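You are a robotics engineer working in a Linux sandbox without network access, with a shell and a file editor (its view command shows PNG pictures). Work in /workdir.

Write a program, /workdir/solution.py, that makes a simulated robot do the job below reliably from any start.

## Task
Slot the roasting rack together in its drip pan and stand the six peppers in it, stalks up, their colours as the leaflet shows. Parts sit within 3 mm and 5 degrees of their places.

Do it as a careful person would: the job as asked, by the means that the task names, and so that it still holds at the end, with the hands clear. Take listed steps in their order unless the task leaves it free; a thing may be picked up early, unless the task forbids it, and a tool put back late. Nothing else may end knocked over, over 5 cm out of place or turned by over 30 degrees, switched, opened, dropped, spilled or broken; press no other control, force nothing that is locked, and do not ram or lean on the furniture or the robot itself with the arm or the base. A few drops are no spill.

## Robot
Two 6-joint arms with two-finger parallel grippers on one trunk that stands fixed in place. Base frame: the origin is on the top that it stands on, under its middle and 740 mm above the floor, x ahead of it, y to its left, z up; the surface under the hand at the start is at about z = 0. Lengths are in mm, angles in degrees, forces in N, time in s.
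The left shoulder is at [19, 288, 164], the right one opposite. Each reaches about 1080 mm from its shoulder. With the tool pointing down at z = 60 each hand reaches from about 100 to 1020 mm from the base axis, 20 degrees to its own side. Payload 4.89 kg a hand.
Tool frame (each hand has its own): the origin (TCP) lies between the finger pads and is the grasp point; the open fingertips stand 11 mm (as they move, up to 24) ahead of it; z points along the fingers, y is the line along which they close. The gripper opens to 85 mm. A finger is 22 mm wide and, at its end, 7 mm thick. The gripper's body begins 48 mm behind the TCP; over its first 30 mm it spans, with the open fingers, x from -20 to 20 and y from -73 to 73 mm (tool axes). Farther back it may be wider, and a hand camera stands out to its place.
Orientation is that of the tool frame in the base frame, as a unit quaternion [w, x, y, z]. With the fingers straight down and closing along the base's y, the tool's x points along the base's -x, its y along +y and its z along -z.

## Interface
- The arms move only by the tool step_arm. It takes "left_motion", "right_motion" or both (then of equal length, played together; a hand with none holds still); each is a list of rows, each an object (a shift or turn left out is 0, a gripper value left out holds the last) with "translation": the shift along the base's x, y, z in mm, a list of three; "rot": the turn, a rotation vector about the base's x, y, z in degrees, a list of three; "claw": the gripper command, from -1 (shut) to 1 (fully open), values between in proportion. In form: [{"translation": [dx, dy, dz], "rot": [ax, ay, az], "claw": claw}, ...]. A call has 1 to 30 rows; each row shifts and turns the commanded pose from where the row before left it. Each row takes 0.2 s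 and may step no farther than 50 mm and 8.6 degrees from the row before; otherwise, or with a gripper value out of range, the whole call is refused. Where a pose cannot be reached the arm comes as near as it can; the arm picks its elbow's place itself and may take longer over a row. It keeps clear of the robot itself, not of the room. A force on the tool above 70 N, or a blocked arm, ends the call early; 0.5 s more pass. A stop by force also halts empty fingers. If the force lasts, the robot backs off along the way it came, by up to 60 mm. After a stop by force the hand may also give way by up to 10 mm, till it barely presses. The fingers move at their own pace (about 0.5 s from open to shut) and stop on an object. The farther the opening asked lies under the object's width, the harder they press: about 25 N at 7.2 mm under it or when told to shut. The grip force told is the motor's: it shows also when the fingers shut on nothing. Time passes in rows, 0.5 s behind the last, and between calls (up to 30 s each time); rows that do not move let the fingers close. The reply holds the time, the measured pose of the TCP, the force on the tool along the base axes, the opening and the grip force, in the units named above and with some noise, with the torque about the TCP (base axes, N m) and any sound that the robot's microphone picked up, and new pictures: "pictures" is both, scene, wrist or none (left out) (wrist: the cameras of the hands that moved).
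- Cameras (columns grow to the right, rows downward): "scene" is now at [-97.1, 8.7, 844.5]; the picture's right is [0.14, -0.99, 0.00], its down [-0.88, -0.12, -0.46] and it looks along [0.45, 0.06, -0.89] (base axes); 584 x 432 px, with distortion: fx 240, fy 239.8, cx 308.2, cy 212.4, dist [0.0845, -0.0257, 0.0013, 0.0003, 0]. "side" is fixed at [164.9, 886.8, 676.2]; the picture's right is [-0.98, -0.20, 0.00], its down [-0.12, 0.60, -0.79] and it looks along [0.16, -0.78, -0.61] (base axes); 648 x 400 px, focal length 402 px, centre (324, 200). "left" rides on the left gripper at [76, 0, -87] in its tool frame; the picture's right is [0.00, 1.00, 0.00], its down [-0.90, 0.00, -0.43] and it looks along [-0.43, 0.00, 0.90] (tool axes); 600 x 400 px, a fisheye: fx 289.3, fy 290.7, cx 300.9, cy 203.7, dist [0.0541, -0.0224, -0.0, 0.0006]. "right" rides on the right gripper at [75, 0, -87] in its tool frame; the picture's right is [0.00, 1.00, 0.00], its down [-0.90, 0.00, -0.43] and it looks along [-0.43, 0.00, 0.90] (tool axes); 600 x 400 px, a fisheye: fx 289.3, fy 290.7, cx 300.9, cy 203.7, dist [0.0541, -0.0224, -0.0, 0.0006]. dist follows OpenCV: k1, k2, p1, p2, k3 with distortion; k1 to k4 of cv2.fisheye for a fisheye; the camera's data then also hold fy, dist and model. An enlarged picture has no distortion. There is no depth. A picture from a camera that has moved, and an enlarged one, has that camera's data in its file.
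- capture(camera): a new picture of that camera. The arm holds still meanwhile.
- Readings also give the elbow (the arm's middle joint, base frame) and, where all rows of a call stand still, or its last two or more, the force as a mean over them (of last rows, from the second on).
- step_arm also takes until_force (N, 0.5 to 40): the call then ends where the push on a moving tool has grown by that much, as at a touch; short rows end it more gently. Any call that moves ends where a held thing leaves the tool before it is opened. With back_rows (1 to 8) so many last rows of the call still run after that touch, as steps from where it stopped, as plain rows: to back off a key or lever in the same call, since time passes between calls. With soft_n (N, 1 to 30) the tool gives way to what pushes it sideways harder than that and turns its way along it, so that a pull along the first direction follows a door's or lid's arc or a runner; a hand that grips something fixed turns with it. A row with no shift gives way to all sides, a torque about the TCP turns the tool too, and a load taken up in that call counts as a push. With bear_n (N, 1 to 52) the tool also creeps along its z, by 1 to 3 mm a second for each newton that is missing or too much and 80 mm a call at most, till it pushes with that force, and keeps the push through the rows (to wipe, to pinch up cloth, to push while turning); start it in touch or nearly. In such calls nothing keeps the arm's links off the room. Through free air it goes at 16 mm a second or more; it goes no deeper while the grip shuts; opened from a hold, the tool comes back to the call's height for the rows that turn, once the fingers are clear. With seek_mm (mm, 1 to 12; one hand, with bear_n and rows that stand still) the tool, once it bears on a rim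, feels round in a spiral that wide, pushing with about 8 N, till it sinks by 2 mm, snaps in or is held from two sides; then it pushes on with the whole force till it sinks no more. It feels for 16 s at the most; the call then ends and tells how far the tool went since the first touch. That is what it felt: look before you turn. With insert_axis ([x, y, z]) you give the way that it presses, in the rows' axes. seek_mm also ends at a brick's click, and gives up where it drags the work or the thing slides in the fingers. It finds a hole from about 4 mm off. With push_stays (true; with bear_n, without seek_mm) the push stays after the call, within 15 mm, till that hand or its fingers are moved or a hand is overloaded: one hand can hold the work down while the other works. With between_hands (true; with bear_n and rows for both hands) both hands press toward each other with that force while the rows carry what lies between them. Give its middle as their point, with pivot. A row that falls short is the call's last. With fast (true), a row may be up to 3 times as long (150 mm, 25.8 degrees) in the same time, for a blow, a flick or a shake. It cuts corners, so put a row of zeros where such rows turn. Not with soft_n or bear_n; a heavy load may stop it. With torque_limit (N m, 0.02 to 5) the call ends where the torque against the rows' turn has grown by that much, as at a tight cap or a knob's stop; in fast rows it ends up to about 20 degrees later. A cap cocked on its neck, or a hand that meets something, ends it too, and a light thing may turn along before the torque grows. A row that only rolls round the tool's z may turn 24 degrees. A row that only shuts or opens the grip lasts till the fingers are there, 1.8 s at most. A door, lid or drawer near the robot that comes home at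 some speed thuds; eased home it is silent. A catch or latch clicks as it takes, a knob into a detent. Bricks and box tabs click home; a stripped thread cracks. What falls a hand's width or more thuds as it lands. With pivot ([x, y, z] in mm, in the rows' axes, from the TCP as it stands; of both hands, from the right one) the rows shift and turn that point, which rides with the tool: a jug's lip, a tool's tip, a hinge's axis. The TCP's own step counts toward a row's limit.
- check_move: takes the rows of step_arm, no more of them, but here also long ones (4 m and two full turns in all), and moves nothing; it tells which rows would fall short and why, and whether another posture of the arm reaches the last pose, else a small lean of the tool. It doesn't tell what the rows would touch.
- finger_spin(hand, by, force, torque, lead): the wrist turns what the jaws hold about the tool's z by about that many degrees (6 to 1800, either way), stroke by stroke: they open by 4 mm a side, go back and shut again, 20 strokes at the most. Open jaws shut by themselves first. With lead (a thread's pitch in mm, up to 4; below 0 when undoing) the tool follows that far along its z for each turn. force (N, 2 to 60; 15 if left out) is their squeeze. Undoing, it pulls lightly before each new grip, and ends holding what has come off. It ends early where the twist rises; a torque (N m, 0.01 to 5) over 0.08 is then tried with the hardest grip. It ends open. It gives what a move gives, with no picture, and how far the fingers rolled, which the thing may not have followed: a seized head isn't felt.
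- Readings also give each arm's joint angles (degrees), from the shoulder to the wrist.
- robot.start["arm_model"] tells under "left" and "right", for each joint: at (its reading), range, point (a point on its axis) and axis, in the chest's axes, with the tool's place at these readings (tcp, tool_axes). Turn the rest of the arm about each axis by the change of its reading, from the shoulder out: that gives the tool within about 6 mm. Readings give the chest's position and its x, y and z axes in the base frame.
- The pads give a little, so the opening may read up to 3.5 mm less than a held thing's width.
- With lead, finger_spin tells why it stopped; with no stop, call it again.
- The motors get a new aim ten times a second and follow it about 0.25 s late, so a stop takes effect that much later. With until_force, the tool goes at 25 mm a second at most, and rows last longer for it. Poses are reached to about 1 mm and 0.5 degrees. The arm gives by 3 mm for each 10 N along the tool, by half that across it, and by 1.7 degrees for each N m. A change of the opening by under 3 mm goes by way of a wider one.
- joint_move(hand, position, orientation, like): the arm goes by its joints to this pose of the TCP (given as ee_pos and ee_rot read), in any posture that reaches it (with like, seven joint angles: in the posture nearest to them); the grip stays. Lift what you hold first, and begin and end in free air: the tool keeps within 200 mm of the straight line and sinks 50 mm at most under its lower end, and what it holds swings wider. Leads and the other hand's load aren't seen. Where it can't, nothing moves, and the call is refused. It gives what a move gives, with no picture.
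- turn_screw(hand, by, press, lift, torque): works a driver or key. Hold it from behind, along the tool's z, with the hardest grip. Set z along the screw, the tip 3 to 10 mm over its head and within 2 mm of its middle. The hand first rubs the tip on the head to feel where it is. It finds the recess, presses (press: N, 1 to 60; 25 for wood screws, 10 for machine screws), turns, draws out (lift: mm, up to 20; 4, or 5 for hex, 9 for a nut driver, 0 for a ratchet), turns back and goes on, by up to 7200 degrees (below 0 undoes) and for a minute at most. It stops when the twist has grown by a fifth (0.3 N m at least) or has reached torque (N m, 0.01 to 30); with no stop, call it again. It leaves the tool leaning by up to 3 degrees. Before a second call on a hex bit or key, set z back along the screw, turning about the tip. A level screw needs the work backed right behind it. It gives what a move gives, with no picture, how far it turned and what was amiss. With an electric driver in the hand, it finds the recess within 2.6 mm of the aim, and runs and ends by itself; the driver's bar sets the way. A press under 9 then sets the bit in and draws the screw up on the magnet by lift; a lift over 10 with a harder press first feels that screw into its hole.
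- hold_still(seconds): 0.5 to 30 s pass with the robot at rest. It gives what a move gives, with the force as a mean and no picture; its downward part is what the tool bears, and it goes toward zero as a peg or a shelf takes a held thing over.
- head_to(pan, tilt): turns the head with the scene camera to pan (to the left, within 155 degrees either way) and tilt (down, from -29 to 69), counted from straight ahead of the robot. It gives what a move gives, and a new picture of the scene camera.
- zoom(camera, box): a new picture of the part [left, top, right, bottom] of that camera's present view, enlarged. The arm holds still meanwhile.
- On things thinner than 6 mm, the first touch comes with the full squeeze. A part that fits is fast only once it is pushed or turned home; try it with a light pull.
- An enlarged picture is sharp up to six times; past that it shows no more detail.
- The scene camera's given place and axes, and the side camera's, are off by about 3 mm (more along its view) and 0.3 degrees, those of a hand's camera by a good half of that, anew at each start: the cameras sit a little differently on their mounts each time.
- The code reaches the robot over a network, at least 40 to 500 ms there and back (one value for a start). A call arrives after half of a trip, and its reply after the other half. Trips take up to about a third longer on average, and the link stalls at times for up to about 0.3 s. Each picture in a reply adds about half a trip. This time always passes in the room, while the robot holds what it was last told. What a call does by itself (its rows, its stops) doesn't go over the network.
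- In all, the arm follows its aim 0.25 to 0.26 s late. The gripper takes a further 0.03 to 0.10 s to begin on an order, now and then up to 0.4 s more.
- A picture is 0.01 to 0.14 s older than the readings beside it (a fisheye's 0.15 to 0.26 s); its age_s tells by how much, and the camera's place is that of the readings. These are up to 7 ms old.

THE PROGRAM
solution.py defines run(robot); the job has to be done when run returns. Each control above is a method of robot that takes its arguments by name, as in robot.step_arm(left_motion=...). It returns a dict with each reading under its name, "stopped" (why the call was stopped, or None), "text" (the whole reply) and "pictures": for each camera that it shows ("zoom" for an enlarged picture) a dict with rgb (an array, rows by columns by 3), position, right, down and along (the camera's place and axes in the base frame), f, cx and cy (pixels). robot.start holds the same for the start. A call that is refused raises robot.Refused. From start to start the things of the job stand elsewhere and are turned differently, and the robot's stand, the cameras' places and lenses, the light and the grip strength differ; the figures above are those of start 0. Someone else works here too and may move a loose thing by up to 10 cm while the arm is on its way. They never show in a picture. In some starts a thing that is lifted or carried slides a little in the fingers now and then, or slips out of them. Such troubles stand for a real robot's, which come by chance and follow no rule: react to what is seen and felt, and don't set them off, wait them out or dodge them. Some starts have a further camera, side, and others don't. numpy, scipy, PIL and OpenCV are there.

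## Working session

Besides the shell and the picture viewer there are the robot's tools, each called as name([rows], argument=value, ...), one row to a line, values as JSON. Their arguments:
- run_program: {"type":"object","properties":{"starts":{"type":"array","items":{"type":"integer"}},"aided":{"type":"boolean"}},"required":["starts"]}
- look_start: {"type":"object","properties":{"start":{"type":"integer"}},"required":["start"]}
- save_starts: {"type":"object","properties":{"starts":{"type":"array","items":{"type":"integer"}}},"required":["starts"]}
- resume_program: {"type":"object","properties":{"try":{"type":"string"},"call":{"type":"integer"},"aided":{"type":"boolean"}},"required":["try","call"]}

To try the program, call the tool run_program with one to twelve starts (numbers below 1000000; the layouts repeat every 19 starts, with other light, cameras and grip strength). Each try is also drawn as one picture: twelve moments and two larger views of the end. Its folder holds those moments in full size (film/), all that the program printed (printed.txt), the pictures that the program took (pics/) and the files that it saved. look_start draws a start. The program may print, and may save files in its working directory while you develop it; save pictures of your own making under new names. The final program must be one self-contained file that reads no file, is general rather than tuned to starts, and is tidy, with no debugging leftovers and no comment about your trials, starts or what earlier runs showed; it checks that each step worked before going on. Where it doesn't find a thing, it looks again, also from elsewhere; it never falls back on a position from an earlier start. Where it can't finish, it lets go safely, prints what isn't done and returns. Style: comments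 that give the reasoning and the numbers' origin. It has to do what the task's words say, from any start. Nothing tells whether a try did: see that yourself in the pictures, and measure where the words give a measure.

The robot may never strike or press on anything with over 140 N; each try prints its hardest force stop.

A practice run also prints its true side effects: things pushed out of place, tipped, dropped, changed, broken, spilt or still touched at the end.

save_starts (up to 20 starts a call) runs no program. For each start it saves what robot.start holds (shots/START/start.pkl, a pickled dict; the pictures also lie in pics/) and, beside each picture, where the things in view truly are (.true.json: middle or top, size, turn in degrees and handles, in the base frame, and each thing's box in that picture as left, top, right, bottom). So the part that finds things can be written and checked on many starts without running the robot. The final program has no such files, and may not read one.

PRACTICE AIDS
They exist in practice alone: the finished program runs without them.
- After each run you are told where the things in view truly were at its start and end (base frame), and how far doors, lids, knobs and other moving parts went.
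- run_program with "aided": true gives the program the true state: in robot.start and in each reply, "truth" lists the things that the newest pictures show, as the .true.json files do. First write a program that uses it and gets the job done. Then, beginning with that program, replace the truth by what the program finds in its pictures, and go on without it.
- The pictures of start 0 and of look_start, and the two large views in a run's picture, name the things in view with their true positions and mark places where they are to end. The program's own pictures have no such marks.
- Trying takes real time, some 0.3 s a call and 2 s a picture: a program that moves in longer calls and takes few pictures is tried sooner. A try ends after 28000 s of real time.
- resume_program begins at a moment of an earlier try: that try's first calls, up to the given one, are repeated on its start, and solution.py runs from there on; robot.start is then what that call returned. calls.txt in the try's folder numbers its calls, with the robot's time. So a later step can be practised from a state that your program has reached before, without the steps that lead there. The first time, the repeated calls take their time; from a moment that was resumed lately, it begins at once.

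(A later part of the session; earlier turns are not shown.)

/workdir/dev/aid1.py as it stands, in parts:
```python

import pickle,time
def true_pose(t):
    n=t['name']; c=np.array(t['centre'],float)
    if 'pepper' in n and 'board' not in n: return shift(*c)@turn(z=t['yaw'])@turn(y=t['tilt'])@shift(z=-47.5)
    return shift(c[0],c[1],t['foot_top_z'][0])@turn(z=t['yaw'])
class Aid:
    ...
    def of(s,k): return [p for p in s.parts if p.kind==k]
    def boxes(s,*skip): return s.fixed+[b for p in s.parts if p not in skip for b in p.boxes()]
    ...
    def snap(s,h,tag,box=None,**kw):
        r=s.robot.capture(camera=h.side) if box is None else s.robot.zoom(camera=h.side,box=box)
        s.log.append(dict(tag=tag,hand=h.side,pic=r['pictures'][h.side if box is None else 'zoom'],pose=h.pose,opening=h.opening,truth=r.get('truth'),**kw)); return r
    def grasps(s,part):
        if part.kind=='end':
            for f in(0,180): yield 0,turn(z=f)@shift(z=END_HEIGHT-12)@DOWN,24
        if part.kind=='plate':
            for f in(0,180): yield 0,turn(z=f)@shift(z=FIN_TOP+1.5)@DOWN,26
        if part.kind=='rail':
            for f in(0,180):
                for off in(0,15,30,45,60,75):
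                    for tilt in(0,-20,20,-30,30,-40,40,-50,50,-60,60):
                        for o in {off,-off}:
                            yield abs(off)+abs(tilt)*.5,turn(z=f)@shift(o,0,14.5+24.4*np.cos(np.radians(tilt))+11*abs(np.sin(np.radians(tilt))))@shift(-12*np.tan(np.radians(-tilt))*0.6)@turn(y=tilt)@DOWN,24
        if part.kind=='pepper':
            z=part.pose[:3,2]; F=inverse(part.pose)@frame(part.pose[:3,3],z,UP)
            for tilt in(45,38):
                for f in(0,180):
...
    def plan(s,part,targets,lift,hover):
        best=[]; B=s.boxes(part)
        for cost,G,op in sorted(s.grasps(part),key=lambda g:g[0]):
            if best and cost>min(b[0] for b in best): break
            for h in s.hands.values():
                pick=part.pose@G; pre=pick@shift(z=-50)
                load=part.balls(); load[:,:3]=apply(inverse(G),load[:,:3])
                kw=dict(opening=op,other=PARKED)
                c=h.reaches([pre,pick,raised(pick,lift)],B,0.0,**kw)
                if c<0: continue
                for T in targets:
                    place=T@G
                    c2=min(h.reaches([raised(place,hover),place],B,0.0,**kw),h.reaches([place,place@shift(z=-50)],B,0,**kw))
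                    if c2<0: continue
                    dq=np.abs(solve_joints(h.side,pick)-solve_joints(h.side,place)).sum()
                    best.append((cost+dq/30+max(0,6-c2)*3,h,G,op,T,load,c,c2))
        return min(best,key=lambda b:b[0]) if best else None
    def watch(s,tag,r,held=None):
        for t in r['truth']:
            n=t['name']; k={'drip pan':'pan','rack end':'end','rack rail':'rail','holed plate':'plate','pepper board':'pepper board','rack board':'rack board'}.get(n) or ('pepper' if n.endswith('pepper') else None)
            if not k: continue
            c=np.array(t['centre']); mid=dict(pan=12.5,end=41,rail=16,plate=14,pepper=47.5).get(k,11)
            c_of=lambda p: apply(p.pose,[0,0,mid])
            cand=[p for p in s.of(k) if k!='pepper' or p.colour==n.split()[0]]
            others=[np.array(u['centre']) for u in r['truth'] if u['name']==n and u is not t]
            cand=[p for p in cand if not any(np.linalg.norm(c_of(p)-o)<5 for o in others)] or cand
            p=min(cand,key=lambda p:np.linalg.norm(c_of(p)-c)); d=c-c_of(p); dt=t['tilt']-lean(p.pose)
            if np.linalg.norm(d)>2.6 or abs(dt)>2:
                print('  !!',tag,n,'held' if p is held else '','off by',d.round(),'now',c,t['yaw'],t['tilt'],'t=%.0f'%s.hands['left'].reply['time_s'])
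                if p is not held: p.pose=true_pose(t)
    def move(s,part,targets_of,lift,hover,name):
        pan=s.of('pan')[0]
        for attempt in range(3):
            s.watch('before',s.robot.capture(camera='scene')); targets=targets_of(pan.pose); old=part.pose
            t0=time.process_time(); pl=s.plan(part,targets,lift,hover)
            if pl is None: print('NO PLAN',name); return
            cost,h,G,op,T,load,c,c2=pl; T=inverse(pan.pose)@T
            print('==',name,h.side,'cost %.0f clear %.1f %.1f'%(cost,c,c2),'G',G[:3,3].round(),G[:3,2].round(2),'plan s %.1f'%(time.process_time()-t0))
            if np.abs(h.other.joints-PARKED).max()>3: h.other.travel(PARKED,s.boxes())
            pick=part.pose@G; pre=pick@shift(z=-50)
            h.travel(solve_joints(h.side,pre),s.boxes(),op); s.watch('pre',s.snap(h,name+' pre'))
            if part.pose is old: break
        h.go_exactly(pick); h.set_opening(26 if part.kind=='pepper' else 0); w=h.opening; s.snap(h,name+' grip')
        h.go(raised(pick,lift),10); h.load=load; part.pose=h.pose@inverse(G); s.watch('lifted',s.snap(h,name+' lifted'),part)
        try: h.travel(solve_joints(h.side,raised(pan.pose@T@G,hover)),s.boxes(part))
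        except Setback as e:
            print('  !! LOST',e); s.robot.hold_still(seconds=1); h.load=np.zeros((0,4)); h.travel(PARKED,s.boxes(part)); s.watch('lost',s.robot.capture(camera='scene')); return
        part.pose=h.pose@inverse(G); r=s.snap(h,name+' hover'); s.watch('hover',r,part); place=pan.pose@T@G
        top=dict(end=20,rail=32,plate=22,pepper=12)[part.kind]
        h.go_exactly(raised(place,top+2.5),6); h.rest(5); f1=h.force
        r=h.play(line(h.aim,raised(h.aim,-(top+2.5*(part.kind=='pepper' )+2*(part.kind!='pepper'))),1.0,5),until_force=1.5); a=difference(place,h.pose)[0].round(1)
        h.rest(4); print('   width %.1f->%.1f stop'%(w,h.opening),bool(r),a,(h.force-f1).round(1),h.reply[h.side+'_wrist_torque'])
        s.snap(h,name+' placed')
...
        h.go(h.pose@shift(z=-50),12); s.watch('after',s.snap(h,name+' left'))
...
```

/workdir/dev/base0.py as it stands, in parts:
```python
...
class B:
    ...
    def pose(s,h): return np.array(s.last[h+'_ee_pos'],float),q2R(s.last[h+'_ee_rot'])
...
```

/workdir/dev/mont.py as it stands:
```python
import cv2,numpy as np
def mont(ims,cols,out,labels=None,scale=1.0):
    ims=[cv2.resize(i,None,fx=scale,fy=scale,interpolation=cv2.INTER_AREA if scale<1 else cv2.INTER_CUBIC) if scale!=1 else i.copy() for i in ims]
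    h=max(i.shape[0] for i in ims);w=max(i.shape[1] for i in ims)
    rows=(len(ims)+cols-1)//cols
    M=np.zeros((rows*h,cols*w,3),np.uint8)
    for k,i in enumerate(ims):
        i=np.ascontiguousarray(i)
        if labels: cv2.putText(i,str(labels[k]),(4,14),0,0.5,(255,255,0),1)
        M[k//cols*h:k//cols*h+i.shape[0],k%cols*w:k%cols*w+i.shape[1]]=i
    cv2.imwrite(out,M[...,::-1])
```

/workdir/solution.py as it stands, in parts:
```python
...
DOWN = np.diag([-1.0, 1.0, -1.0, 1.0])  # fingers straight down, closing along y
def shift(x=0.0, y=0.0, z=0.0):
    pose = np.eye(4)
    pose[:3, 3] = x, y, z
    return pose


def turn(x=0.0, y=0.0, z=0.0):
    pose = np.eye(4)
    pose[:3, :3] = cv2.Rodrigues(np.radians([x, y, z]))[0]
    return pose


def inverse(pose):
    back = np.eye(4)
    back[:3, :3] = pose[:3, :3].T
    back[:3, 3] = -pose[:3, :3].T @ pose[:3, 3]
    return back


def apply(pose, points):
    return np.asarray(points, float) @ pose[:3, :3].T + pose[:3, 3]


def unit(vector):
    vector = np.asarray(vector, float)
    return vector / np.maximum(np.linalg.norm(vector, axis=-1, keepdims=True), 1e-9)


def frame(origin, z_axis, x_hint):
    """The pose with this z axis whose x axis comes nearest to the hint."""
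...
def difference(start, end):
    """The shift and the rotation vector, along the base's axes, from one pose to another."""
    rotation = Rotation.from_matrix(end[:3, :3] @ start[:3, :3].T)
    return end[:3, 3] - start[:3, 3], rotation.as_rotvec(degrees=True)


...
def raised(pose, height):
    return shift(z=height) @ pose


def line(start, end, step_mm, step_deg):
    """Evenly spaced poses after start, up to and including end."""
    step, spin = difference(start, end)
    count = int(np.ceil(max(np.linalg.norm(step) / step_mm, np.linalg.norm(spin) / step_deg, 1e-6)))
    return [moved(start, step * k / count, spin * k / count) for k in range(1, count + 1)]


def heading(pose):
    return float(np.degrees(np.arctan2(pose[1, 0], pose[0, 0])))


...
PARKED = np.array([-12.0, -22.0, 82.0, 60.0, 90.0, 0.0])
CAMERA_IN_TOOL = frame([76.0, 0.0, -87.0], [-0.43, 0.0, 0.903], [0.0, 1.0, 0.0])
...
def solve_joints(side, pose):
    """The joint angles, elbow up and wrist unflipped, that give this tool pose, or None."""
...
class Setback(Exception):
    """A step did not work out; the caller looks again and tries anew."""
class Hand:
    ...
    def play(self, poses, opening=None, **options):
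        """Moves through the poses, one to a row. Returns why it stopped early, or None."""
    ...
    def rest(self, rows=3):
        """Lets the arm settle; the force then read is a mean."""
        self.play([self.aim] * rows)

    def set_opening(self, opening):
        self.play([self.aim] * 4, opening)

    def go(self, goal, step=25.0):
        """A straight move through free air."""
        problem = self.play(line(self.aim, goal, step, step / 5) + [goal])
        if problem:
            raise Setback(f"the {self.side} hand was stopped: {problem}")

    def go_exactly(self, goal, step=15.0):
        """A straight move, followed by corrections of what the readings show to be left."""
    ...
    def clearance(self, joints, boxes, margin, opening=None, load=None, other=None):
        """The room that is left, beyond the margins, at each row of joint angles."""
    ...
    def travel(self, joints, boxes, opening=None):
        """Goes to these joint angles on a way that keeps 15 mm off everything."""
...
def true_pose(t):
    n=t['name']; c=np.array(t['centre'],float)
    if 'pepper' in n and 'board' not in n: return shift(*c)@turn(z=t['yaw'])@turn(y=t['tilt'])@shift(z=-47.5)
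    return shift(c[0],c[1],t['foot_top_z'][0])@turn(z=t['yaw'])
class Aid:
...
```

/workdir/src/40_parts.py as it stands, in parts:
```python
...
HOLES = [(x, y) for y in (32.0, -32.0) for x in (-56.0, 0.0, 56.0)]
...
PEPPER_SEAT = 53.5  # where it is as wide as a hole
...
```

View /workdir/runs/012_start1/film.png

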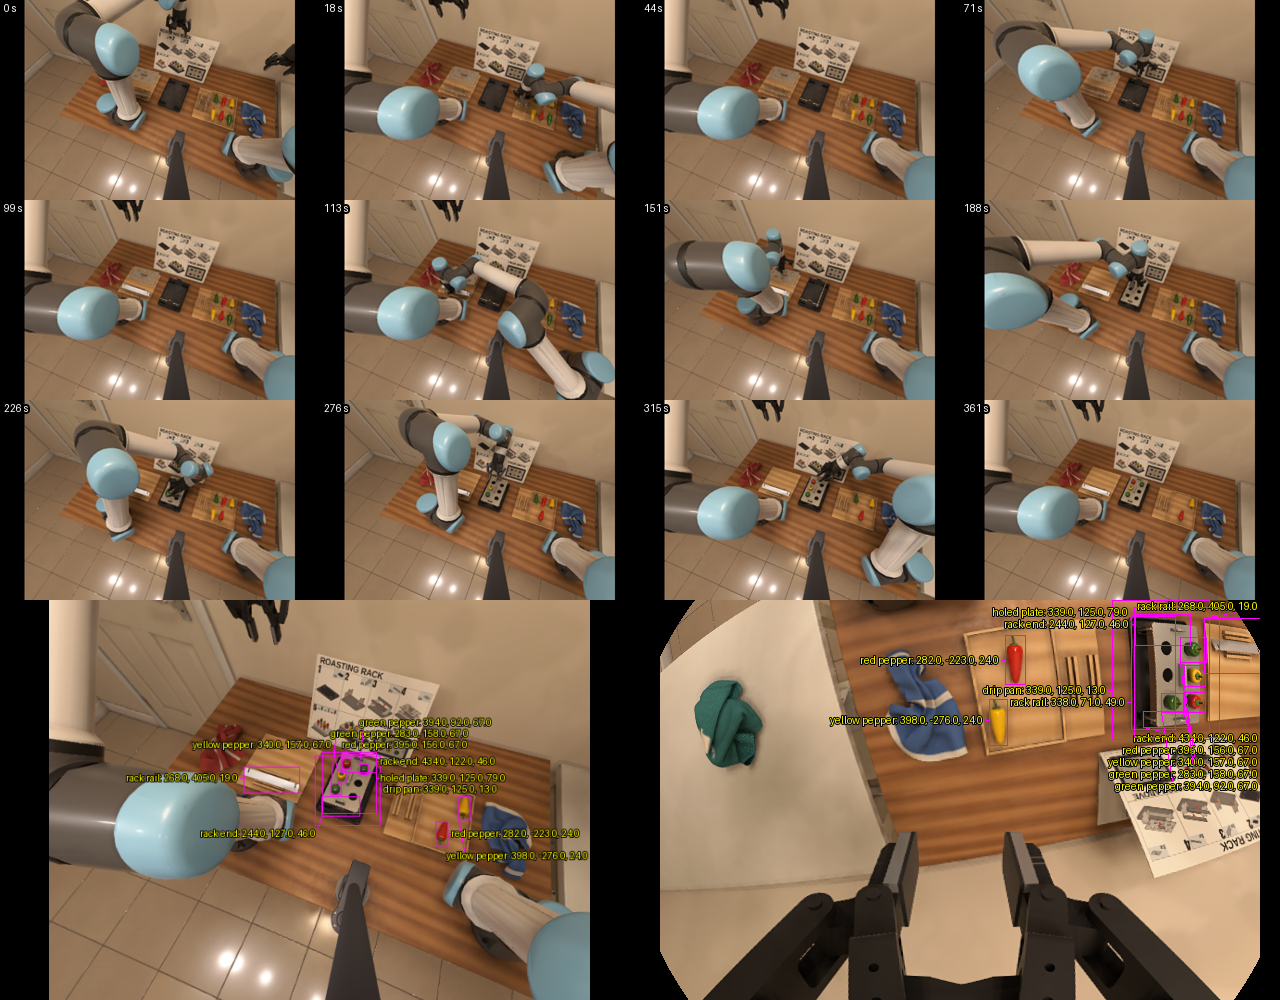

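```bash
cd /workdir; python3 - <<'EOF'
import pickle,sys
sys.path.insert(0,'dev')
from mont import mont
L=pickle.load(open('runs/012_start1/log.pkl','rb'))
print([(i,l['tag']) for i,l in enumerate(L)][:36])
idx=[0,3,12,14,15,18,21,24,27]
mont([L[i]['pic']['rgb'] for i in idx],3,'/tmp/m.png',[L[i]['tag'] for i in idx],0.9)
EOF
```

```text
[(0, 'end pre'), (1, 'end grip'), (2, 'end lifted'), (3, 'end hover'), (4, 'end placed'), (5, 'end left'), (6, 'end pre'), (7, 'end grip'), (8, 'end lifted'), (9, 'end hover'), (10, 'end placed'), (11, 'end left'), (12, 'rail pre'), (13, 'rail grip'), (14, 'rail lifted'), (15, 'rail pre'), (16, 'rail grip'), (17, 'rail lifted'), (18, 'rail hover'), (19, 'rail placed'), (20, 'rail left'), (21, 'plate pre'), (22, 'plate grip'), (23, 'plate lifted'), (24, 'plate hover'), (25, 'plate placed'), (26, 'plate left'), (27, 'green pre'), (28, 'green grip'), (29, 'green lifted'), (30, 'green hover'), (31, 'green placed'), (32, 'green left'), (33, 'yellow pre'), (34, 'yellow grip'), (35, 'yellow lifted')]
```

View /tmp/m.png

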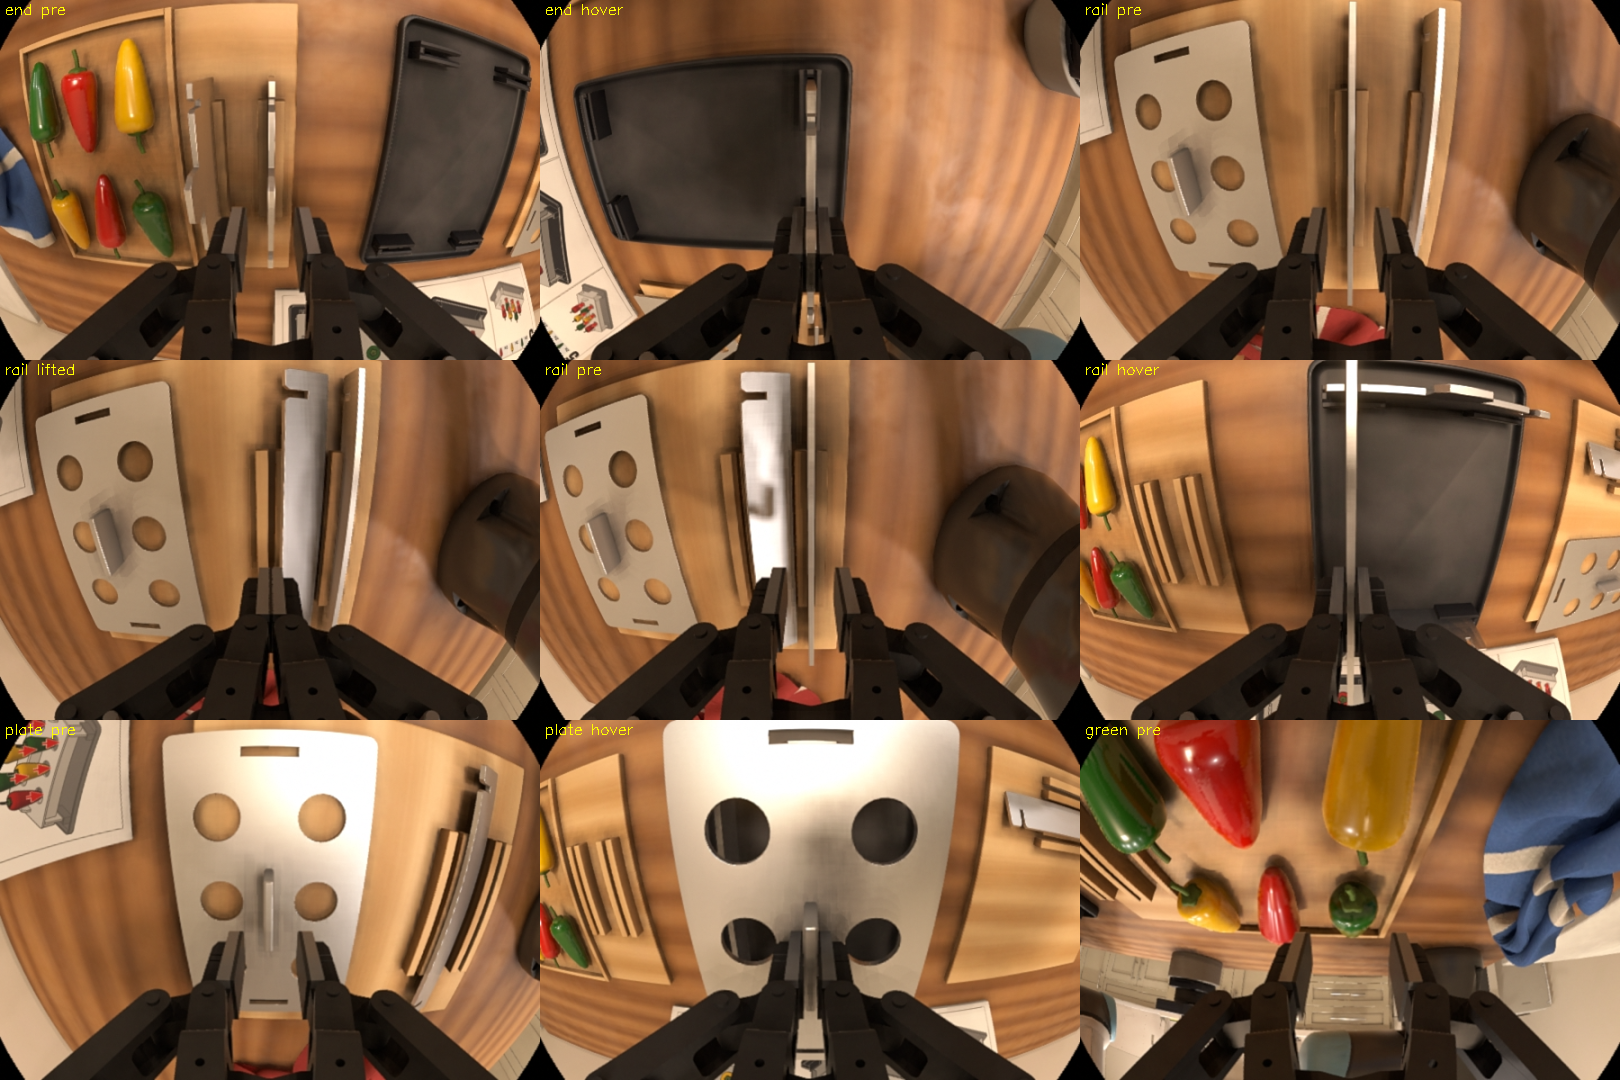

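```bash
cd /workdir; sed -i 's/^PEPPER_SEAT = 53.5.*/PEPPER_SEAT = 48.5  # where it is as wide as a hole/' src/40_parts.py
python3 - <<'EOF'
s=open('dev/aid1.py').read()
head=s[:s.index("    def move(s,part")]
head=head.replace("for tilt in(45,38):","for tilt in(45,60,75):").replace("yield abs(tilt-45)+f/20,F@shift(1,0,64)@turn(y=tilt)@DOWN@turn(z=f)@shift(z=-16.5),39","yield abs(tilt-45)/3+f/40,F@shift(0,0,64)@turn(y=tilt)@DOWN@turn(z=f)@shift(z=-16),39")
head=head.replace("import pickle,time","import pickle,time\nOUT=open('log.txt','w')\ndef print(*a): OUT.write(' '.join(map(str,a))+'\\n'); OUT.flush()")
head=head.replace("if best and cost>min(b[0] for b in best): break","if best and cost>min(b[0] for b in best)-10: break")
head=head.replace("""                if p is not held: p.pose=true_pose(t)""","""                if p is not held: p.pose=true_pose(t); p.told=(tuple(c),t['tilt'])""").replace("if np.linalg.norm(d)>2.6 or abs(dt)>2:","if (np.linalg.norm(d)>(1.6 if p is held else 2.6) or abs(dt)>2) and getattr(p,'told',None)!=(tuple(c),t['tilt']):")
tail='''
    def view(s,h,target,az,el,dist,B=None,extra=lambda d:0):
        B=B or s.boxes(); cand=[]
        for A in range(0,360,20):
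            for E in (el,el-15,el+15):
                for D in (dist,dist+80):
                    if E>90: continue
                    d=-np.array([np.cos(np.radians(E))*np.cos(np.radians(A)),np.cos(np.radians(E))*np.sin(np.radians(A)),np.sin(np.radians(E))])
                    for r in (0,180,90,-90):
                        T=frame(np.array(target)-d*D,d,[-np.sin(np.radians(A)),np.cos(np.radians(A)),0])@turn(z=r)@turn(x=-12)@inverse(CAMERA_IN_TOOL)
                        q=solve_joints(h.side,T)
                        if q is not None: cand.append(((0 if az is None else min(abs((A-z+180)%360-180) for z in az))+abs(E-el)+(D-dist)/4+np.abs(q-h.joints).sum()/15+(r%180!=0)*15,q))
        cand.sort(key=lambda c:c[0]); Q=np.array([c[1] for c in cand])
        for i in range(0,len(Q),30):
            c=h.clearance(Q[i:i+30],B,25.0,opening=85)
            for q in Q[i:i+30][c>3]:
                try: h.travel(q,B,85)
                except Setback as e: print('   view',e); continue
                h.rest(2); return True
        print('no view',target,az,el); return False
    def zoomat(s,h,tag,target,mm,**kw):
        C=h.pose@CAMERA_IN_TOOL; d=apply(inverse(C),target); th=np.arctan2(np.hypot(*d[:2]),d[2]); uv=np.array([300.9,203.7])+289.3*th*(1+.054*th*th)*unit(d[:2])
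        z=min(140,289*mm/2/np.linalg.norm(d)); return s.snap(h,tag,[int(uv[0]-z),int(uv[1]-z),int(uv[0]+z),int(uv[1]+z)],**kw)
    def scene(s,tag,box=None):
        r=s.robot.capture(camera='scene') if box is None else s.robot.zoom(camera='scene',box=box)
        s.log.append(dict(tag=tag,hand='scene',pic=r['pictures']['scene' if box is None else 'zoom'],truth=r.get('truth'),joints={k:h.joints for k,h in s.hands.items()})); return r
    def park(s,h,*skip):
        if np.abs(h.joints-PARKED).max()>3: h.travel(PARKED,s.boxes(*skip),85)
    def move(s,part,targets_of,lift,hover,name):
        pan=s.of('pan')[0]
        for attempt in range(3):
            s.watch('before',s.scene(name+' before')); targets=targets_of(pan.pose); old=part.pose
            t0=time.process_time(); pl=s.plan(part,targets,lift,hover)
            if pl is None: print('NO PLAN',name); return
            cost,h,G,op,T,load,c,c2=pl; T=inverse(pan.pose)@T
            print('==',name,h.side,'cost %.0f clear %.1f %.1f'%(cost,c,c2),'G',G[:3,3].round(),G[:3,2].round(2),'plan s %.1f'%(time.process_time()-t0),'t=%.0f'%h.reply['time_s'])
            s.park(h.other)
            pick=part.pose@G; pre=pick@shift(z=-50)
            h.travel(solve_joints(h.side,pre),s.boxes(),op); s.watch('pre',s.snap(h,name+' pre'))
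            if part.pose is old: break
        h.go_exactly(pick); h.set_opening(26 if part.kind=='pepper' else 0); w=h.opening; G=inverse(part.pose)@h.pose; print('   grip t=%.1f w=%.1f'%(h.reply['time_s'],w))
        try:
            h.go(raised(pick,lift),10); h.load=load; part.pose=h.pose@inverse(G); s.watch('lifted',s.snap(h,name+' lifted'),part); print('   lifted t=%.1f w=%.1f'%(h.reply['time_s'],h.opening))
            h.travel(solve_joints(h.side,raised(pan.pose@T@G,hover)),s.boxes(part))
            part.pose=h.pose@inverse(G); r=s.snap(h,name+' hover',part=part.pose); s.watch('hover',r,part); place=pan.pose@T@G
            if part.kind!='pepper' or name=='red':
                hd=heading(part.pose); mid=apply(part.pose,[0,0,dict(end=50,pepper=40).get(part.kind,10)])
                if s.view(h.other,mid,None if part.kind=='pepper' else [hd+90,hd-90],40,280):
                    s.watch('observer',s.zoomat(h.other,name+' observer',mid,290 if part.kind!='pepper' else 160,part=part.pose,holder=(h.side,h.joints,h.pose,h.opening)),part); s.snap(h.other,name+' observer raw',part=part.pose,holder=(h.side,h.joints,h.pose,h.opening))
            top=dict(end=20,rail=32,plate=22,pepper=12)[part.kind]
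            h.go_exactly(raised(place,top+2.5),6); h.rest(5); f1=h.force
            r=h.play(line(h.aim,raised(h.aim,-(top+(2.5 if part.kind=='pepper' else 0))),1.0,5),until_force=2.5); a=difference(place,h.pose)[0].round(1)
            if r and 'left the tool' in r: raise Setback(r)
        except Setback as e:
            print('  !! LOST',e,'at',h.pose[:3,3].round(),'t=%.1f'%h.reply['time_s'],h.reply['text'][-200:]); s.robot.hold_still(seconds=1); h.load=np.zeros((0,4)); h.go(raised(h.pose,30)); s.park(h,part); s.park(h.other,part); s.watch('lost',s.scene(name+' lost'))
            mid=apply(part.pose,[0,0,15]); h=s.hands['left' if mid[1]>100 else 'right']
            for az,el in((None,85),([0],55),([90,-90],55)):
                if s.view(h,mid,az,el,260): s.watch('lost',s.snap(h,name+' lost')); s.zoomat(h,name+' lost zoom',mid,300)
            return
        h.rest(4); print('   t=%.1f width %.1f->%.1f stop'%(h.reply['time_s'],w,h.opening),bool(r),a,(h.force-f1).round(1),h.reply[h.side+'_wrist_torque'])
        h.set_opening(h.opening+5); h.set_opening(op); h.load=np.zeros((0,4)); part.pose=pan.pose@T@shift(z=-3*(part.kind=='pepper'))
        h.go(h.pose@shift(z=-50),12); s.watch('after',s.snap(h,name+' left'))
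        if part.kind!='pepper': s.watch('after',s.snap(h.other,name+' left other',holder=(h.side,h.joints,h.pose,h.opening)))
def run(robot):
    a=Aid(robot); pan=a.of('pan')[0]; P=pan.pose; L,R=a.hands['left'],a.hands['right']
    try:
        for h in a.hands.values(): h.travel(PARKED,a.boxes())
        a.scene('survey'); a.snap(L,'parked'); a.snap(R,'parked')
        pic=a.log[0]['pic']
        for tag,p,z in(('leaflet',apply(a.fixed[0][0],[-75,0,-20]),75),('pan',P[:3,3],70)):
            d=p-pic['position']; u=pic['cx']+pic['f']*(d@pic['right'])/(d@pic['along']); v=pic['cy']+pic['f']*(d@pic['down'])/(d@pic['along'])
            a.scene(tag,[int(u-z),int(v-z*.75),int(u+z),int(v+z*.75)])
        for h,t in((L,[300,440,10]),(R,[320,-150,10])):
            for az,el,dist in((None,88,400),([0],55,330)):
                if a.view(h,t,az,el,dist): a.watch('survey',a.snap(h,'survey'))
            for az,el in(([0],60),([120],60),([-120],60)):
                if a.view(h,P[:3,3],az,el,260): a.snap(h,'calibrate')
            a.park(h)
        for e,sx in zip(sorted(a.of('end'),key=lambda p:-p.pose[1,3]),(-1,1)):
            a.move(e,lambda P:[P@shift(sx*95,0,5)@turn(z=f) for f in(90,-90)],35,40,'end')
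        for e,sy in zip(sorted(a.of('rail'),key=lambda p:-p.pose[0,3]),(1,-1)):
            a.move(e,lambda P:[P@shift(0,sy*54,33)@turn(z=f) for f in(0,180)],50,45,'rail')
        a.move(a.of('plate')[0],lambda P:[P@shift(0,0,65)@turn(z=f) for f in(0,180)],50,35,'plate')
        free=sorted(a.of('pepper'),key=lambda p:p.pose[0,2])
        for (x,y),c in zip(HOLES,'green yellow red red yellow green'.split()):
            e=[p for p in free if p.colour==c][0]; free.remove(e)
            a.move(e,lambda P:[P@shift(x,y,68-PEPPER_SEAT+3)@turn(z=f) for f in range(0,360,20)],60,60,c)
        a.park(R)
        for az,el in((None,85),([0],45),([90],45)):
            if a.view(L,apply(pan.pose,[0,0,70]),az,el,260): a.snap(L,'final')
        a.park(L)
        print('FINAL',[(t['name'][:8],t['centre'][2],t['tilt']) for t in a.scene('final')['truth'] if 'tilt' in t])
    except Setback as e: print('SETBACK',e)
    finally: pickle.dump(a.log,open('log.pkl','wb'))
'''
open('dev/aid2.py','w').write(head+tail)
EOF
cat src/10* src/20* src/30* src/40* dev/aid2.py > solution.py; python3 -c "exec(open('solution.py').read())"; rm -f log.txt; df -h . | tail -1
```

```text
/dev/vda        252G  1.7G   80G   3% /
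```

run_program(starts=[21,41], aided=true)

```text
start 21: the program ran to its end; ended at 544 s after 298 calls; force stops 0; side effects: none; picture: runs/013_start21/film.png
truly, at the start (base frame, mm): drip pan middle [295.0, 162.0, 13.0], turned -96.0 degrees; rack end middle [290.0, -10.0, 51.0], turned 0.0 degrees; rack rail middle [188.0, 464.0, 26.0], turned -94.0 degrees; rack end middle [290.0, -57.0, 51.0], turned 0.0 degrees; rack rail middle [236.0, 461.0, 26.0], turned -94.0 degrees; holed plate middle [337.0, 455.0, 24.0], turned -94.0 degrees; red pepper middle [348.0, -173.0, 24.0], turned -4.0 degrees; yellow pepper middle [232.0, -120.0, 24.0], turned 4.0 degrees; green pepper middle [232.0, -226.0, 24.0], turned 3.0 degrees; green pepper middle [348.0, -120.0, 24.0], turned -175.0 degrees; yellow pepper middle [348.0, -226.0, 24.0], turned 178.0 degrees; red pepper middle [232.0, -173.0, 24.0], turned 174.0 degrees; roasting rack leaflet middle [548.0, 223.0, 133.0], turned -90.0 degrees; blue dish cloth middle [281.0, -372.0, 19.0]; pepper board middle [290.0, -125.0, 12.0], turned -90.0 degrees
truly, at the end (base frame, mm): drip pan middle [295.0, 162.0, 13.0], turned -96.0 degrees; rack end middle [305.0, 256.0, 46.0], turned -6.0 degrees; rack rail middle [188.0, 464.0, 26.0], turned -94.0 degrees; rack end middle [285.0, 68.0, 46.0], turned -6.0 degrees; rack rail middle [349.0, 157.0, 49.0], turned -96.0 degrees; holed plate middle [295.0, 162.0, 79.0], turned -96.0 degrees; red pepper middle [269.0, 221.0, 67.0], turned 64.0 degrees; yellow pepper middle [263.0, 165.0, 67.0], turned 22.0 degrees; green pepper middle [257.0, 110.0, 67.0], turned 103.0 degrees; green pepper middle [333.0, 214.0, 67.0], turned 103.0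 degrees; yellow pepper middle [327.0, 158.0, 68.0], turned 123.0 degrees; red pepper middle [321.0, 103.0, 68.0], turned 125.0 degrees

start 41: the program ran to its end; ended at 265 s after 160 calls; force stops 0; side effects: rack plate is still touched; picture: runs/013_start41/film.png
truly, at the start (base frame, mm): drip pan middle [321.0, 165.0, 13.0], turned -83.0 degrees; rack end middle [340.0, -10.0, 51.0], turned 0.0 degrees; rack rail middle [244.0, 468.0, 26.0], turned -92.0 degrees; rack end middle [340.0, -57.0, 51.0], turned 0.0 degrees; rack rail middle [292.0, 466.0, 26.0], turned -92.0 degrees; holed plate middle [484.0, 477.0, 23.0], turned 0.0 degrees; red pepper middle [398.0, -173.0, 24.0], turned -4.0 degrees; yellow pepper middle [282.0, -120.0, 24.0], turned 4.0 degrees; green pepper middle [282.0, -226.0, 24.0], turned 3.0 degrees; green pepper middle [398.0, -120.0, 24.0], turned -175.0 degrees; yellow pepper middle [398.0, -226.0, 24.0], turned 178.0 degrees; red pepper middle [282.0, -173.0, 24.0], turned 174.0 degrees; roasting rack leaflet middle [594.0, 172.0, 133.0], turned -90.0 degrees; rack board middle [344.0, 465.0, 11.0], turned -92.0 degrees; pepper board middle [340.0, -125.0, 12.0], turned -90.0 degrees; blue dish cloth middle [331.0, -372.0, 19.0]
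truly, at the end (base frame, mm): drip pan middle [321.0, 165.0, 13.0], turned -83.0 degrees; rack end middle [309.0, 260.0, 46.0], turned 7.0 degrees; rack rail middle [267.0, 159.0, 49.0], turned -83.0 degrees; rack end middle [333.0, 71.0, 46.0], turned 7.0 degrees; rack rail middle [374.0, 172.0, 49.0], turned -83.0 degrees; holed plate middle [486.0, 479.0, 23.0], turned 0.0 degrees; red pepper middle [398.0, -173.0, 24.0], turned -4.0 degrees; yellow pepper middle [282.0, -120.0, 24.0], turned 4.0 degrees; green pepper middle [282.0, -226.0, 24.0], turned 3.0 degrees; green pepper middle [398.0, -120.0, 24.0], turned -175.0 degrees; yellow pepper middle [398.0, -226.0, 24.0], turned 178.0 degrees; red pepper middle [282.0, -173.0, 24.0], turned 174.0 degrees; rack board middle [344.0, 465.0, 11.0], turned -92.0 degrees; red napkin middle [351.0, 709.0, 13.0]; roasting rack leaflet middle [594.0, 172.0, 133.0], turned -90.0 degrees
```

```bash
cd /workdir; for d in runs/013*; do echo $d; cat $d/log.txt; done
```

```text
runs/013_start21
== end right cost 4 clear 8.4 14.8 G [ 0.  0. 70.] [ 0.  0. -1.] plan s 0.1 t=86
   grip t=96.0 w=4.1
   lifted t=97.7 w=4.1
   t=117.5 width 4.1->4.1 stop True [-0.1  0.3 18.2] [ 0.4 -0.4  0.5] [-0.01, 0.0, 0.02]
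== end right cost 2 clear 31.9 35.0 G [ 0.  0. 70.] [ 0.  0. -1.] plan s 0.1 t=122
   grip t=137.3 w=4.0
   lifted t=139.0 w=4.0
   t=159.5 width 4.0->4.0 stop False [-0.4  0.6  2.6] [-0.2  0.4 -0.1] [0.02, 0.02, 0.01]
== rail right cost 6 clear 5.1 38.3 G [ 0.  0. 39.] [ 0.  0. -1.] plan s 0.0 t=164
   grip t=178.9 w=4.0
   lifted t=180.7 w=4.0
   t=205.1 width 4.0->4.0 stop False [ 0.2 -0.   2.7] [-0.9 -0.5  1. ] [0.01, -0.02, 0.02]
NO PLAN rail
== plate left cost 5 clear 4.8 32.6 G [ 0.  0. 30.] [ 0.  0. -1.] plan s 0.0 t=192
   grip t=232.4 w=6.1
   lifted t=234.4 w=6.1
   t=258.2 width 6.1->6.1 stop False [-0.3  0.4  2.4] [ 0.6 -0.3  0.1] [-0.04, 0.01, 0.0]
== green left cost 8 clear 4.7 6.8 G [-11.   0.  75.] [ 0.71 -0.   -0.71] plan s 0.4 t=263
   grip t=280.9 w=31.6
   lifted t=283.2 w=31.6
   t=302.5 width 31.6->31.6 stop False [-0.3  0.   0.1] [-0.7 -1.3  0.1] [0.0, -0.01, 0.01]
== yellow right cost 24 clear 1.4 3.9 G [-15.  -0.  68.] [ 0.97 -0.   -0.26] plan s 1.1 t=271
   grip t=320.9 w=31.6
   lifted t=323.1 w=31.6
   t=339.9 width 31.6->31.6 stop False [-0.2  0.1 -1.5] [-0.6 -0.6  0. ] [-0.02, 0.01, 0.01]
== red right cost 17 clear 7.5 6.6 G [-15.   0.  68.] [ 0.97 -0.   -0.26] plan s 0.4 t=345
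   grip t=354.3 w=31.3
   lifted t=356.4 w=31.3
   t=379.3 width 31.3->31.3 stop False [ 0.2 -0.2 -1. ] [-0.5  0.  -0.3] [-0.01, 0.04, -0.04]
== red right cost 11 clear 4.7 6.8 G [-11.  -0.  75.] [ 0.71  0.   -0.71] plan s 1.0 t=384
   grip t=403.5 w=31.5
   lifted t=405.6 w=31.5
   t=431.3 width 31.5->31.5 stop False [-0.1 -0.  -1.4] [ 0.3 -1.2 -0.8] [-0.01, -0.04, -0.03]
== yellow left cost 9 clear 4.7 6.8 G [-11.   0.  75.] [ 0.71 -0.   -0.71] plan s 0.7 t=421
   grip t=458.3 w=31.7
   lifted t=460.5 w=31.7
   t=477.6 width 31.7->31.7 stop False [-0.4  0.3 -0.8] [0.6 0.  0.2] [0.01, 0.03, -0.01]
== green left cost 8 clear 1.9 6.8 G [-11.   0.  75.] [ 0.71 -0.   -0.71] plan s 0.4 t=483
   grip t=494.0 w=31.5
   lifted t=496.1 w=31.5
   t=516.4 width 31.5->31.5 stop False [-0.2  0.3  0. ] [-0.4 -0.9 -0.5] [0.0, -0.01, -0.05]
FINAL [('drip pan', 13.0, 0), ('rack end', 46.0, 0), ('rack rai', 26.0, 0), ('rack end', 46.0, 0), ('rack rai', 49.0, 0), ('holed pl', 79.0, 0), ('red pepp', 67.0, 0), ('yellow p', 67.0, 2), ('green pe', 67.0, 0), ('green pe', 67.0, 1), ('yellow p', 68.0, 0), ('red pepp', 68.0, 1)]
runs/013_start41
  !! survey holed plate  off by [0. 0. 9.] now [484. 477.  23.] 0.0 5 t=11
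== end right cost 4 clear 8.4 20.4 G [ 0.  0. 70.] [ 0.  0. -1.] plan s 0.1 t=81
   grip t=90.4 w=4.0
   lifted t=92.0 w=4.0
   t=115.4 width 4.0->4.0 stop False [0.2 0.2 1.8] [ 0.3 -0.7  1. ] [-0.02, 0.02, 0.0]
== end right cost 2 clear 31.9 35.0 G [ 0.  0. 70.] [ 0.  0. -1.] plan s 0.1 t=120
   grip t=132.0 w=4.2
   lifted t=133.5 w=4.2
   t=155.6 width 4.2->4.2 stop True [0.2 0.7 2.7] [ 1.1 -0.4  0.4] [0.02, -0.04, -0.01]
== rail left cost 17 clear 5.8 39.3 G [-3.  0. 41.] [ 0.34  0.   -0.94] plan s 0.1 t=141
   grip t=174.6 w=4.2
   lifted t=176.6 w=4.2
   t=201.2 width 4.2->4.2 stop False [ 0.2 -0.2  2.5] [ 0.6 -0.6 -0.4] [0.05, 0.02, -0.04]
== rail right cost 15 clear 0.3 39.3 G [ 3.  0. 41.] [-0.34  0.   -0.94] plan s 0.1 t=187
   grip t=218.3 w=3.8
   lifted t=220.3 w=3.8
   t=244.3 width 3.8->3.8 stop True [-0.4  0.5 13. ] [0.  0.1 0.5] [-0.09, -0.02, 0.04]
== plate left cost 4 clear 2.7 32.6 G [ 0.  0. 30.] [ 0.  0. -1.] plan s 0.0 t=234
SETBACK the left hand was stopped: fell short
```

```bash
cd /workdir; python3 - <<'EOF'
s=open('dev/aid2.py').read()
s=s.replace("return shift(c[0],c[1],t['foot_top_z'][0])@turn(z=t['yaw'])","return shift(c[0],c[1],c[2]-14 if 'plate' in n else t['foot_top_z'][0])@turn(z=t['yaw'])")
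s=s.replace("pickle.dump(a.log,open('log.pkl','wb'))","pickle.dump(a.log,open('log.pkl','wb'))")
open('dev/aid2.py','w').write(s)
EOF
cat src/10* src/20* src/30* src/40* dev/aid2.py > solution.py
```

```text
(no output)
```

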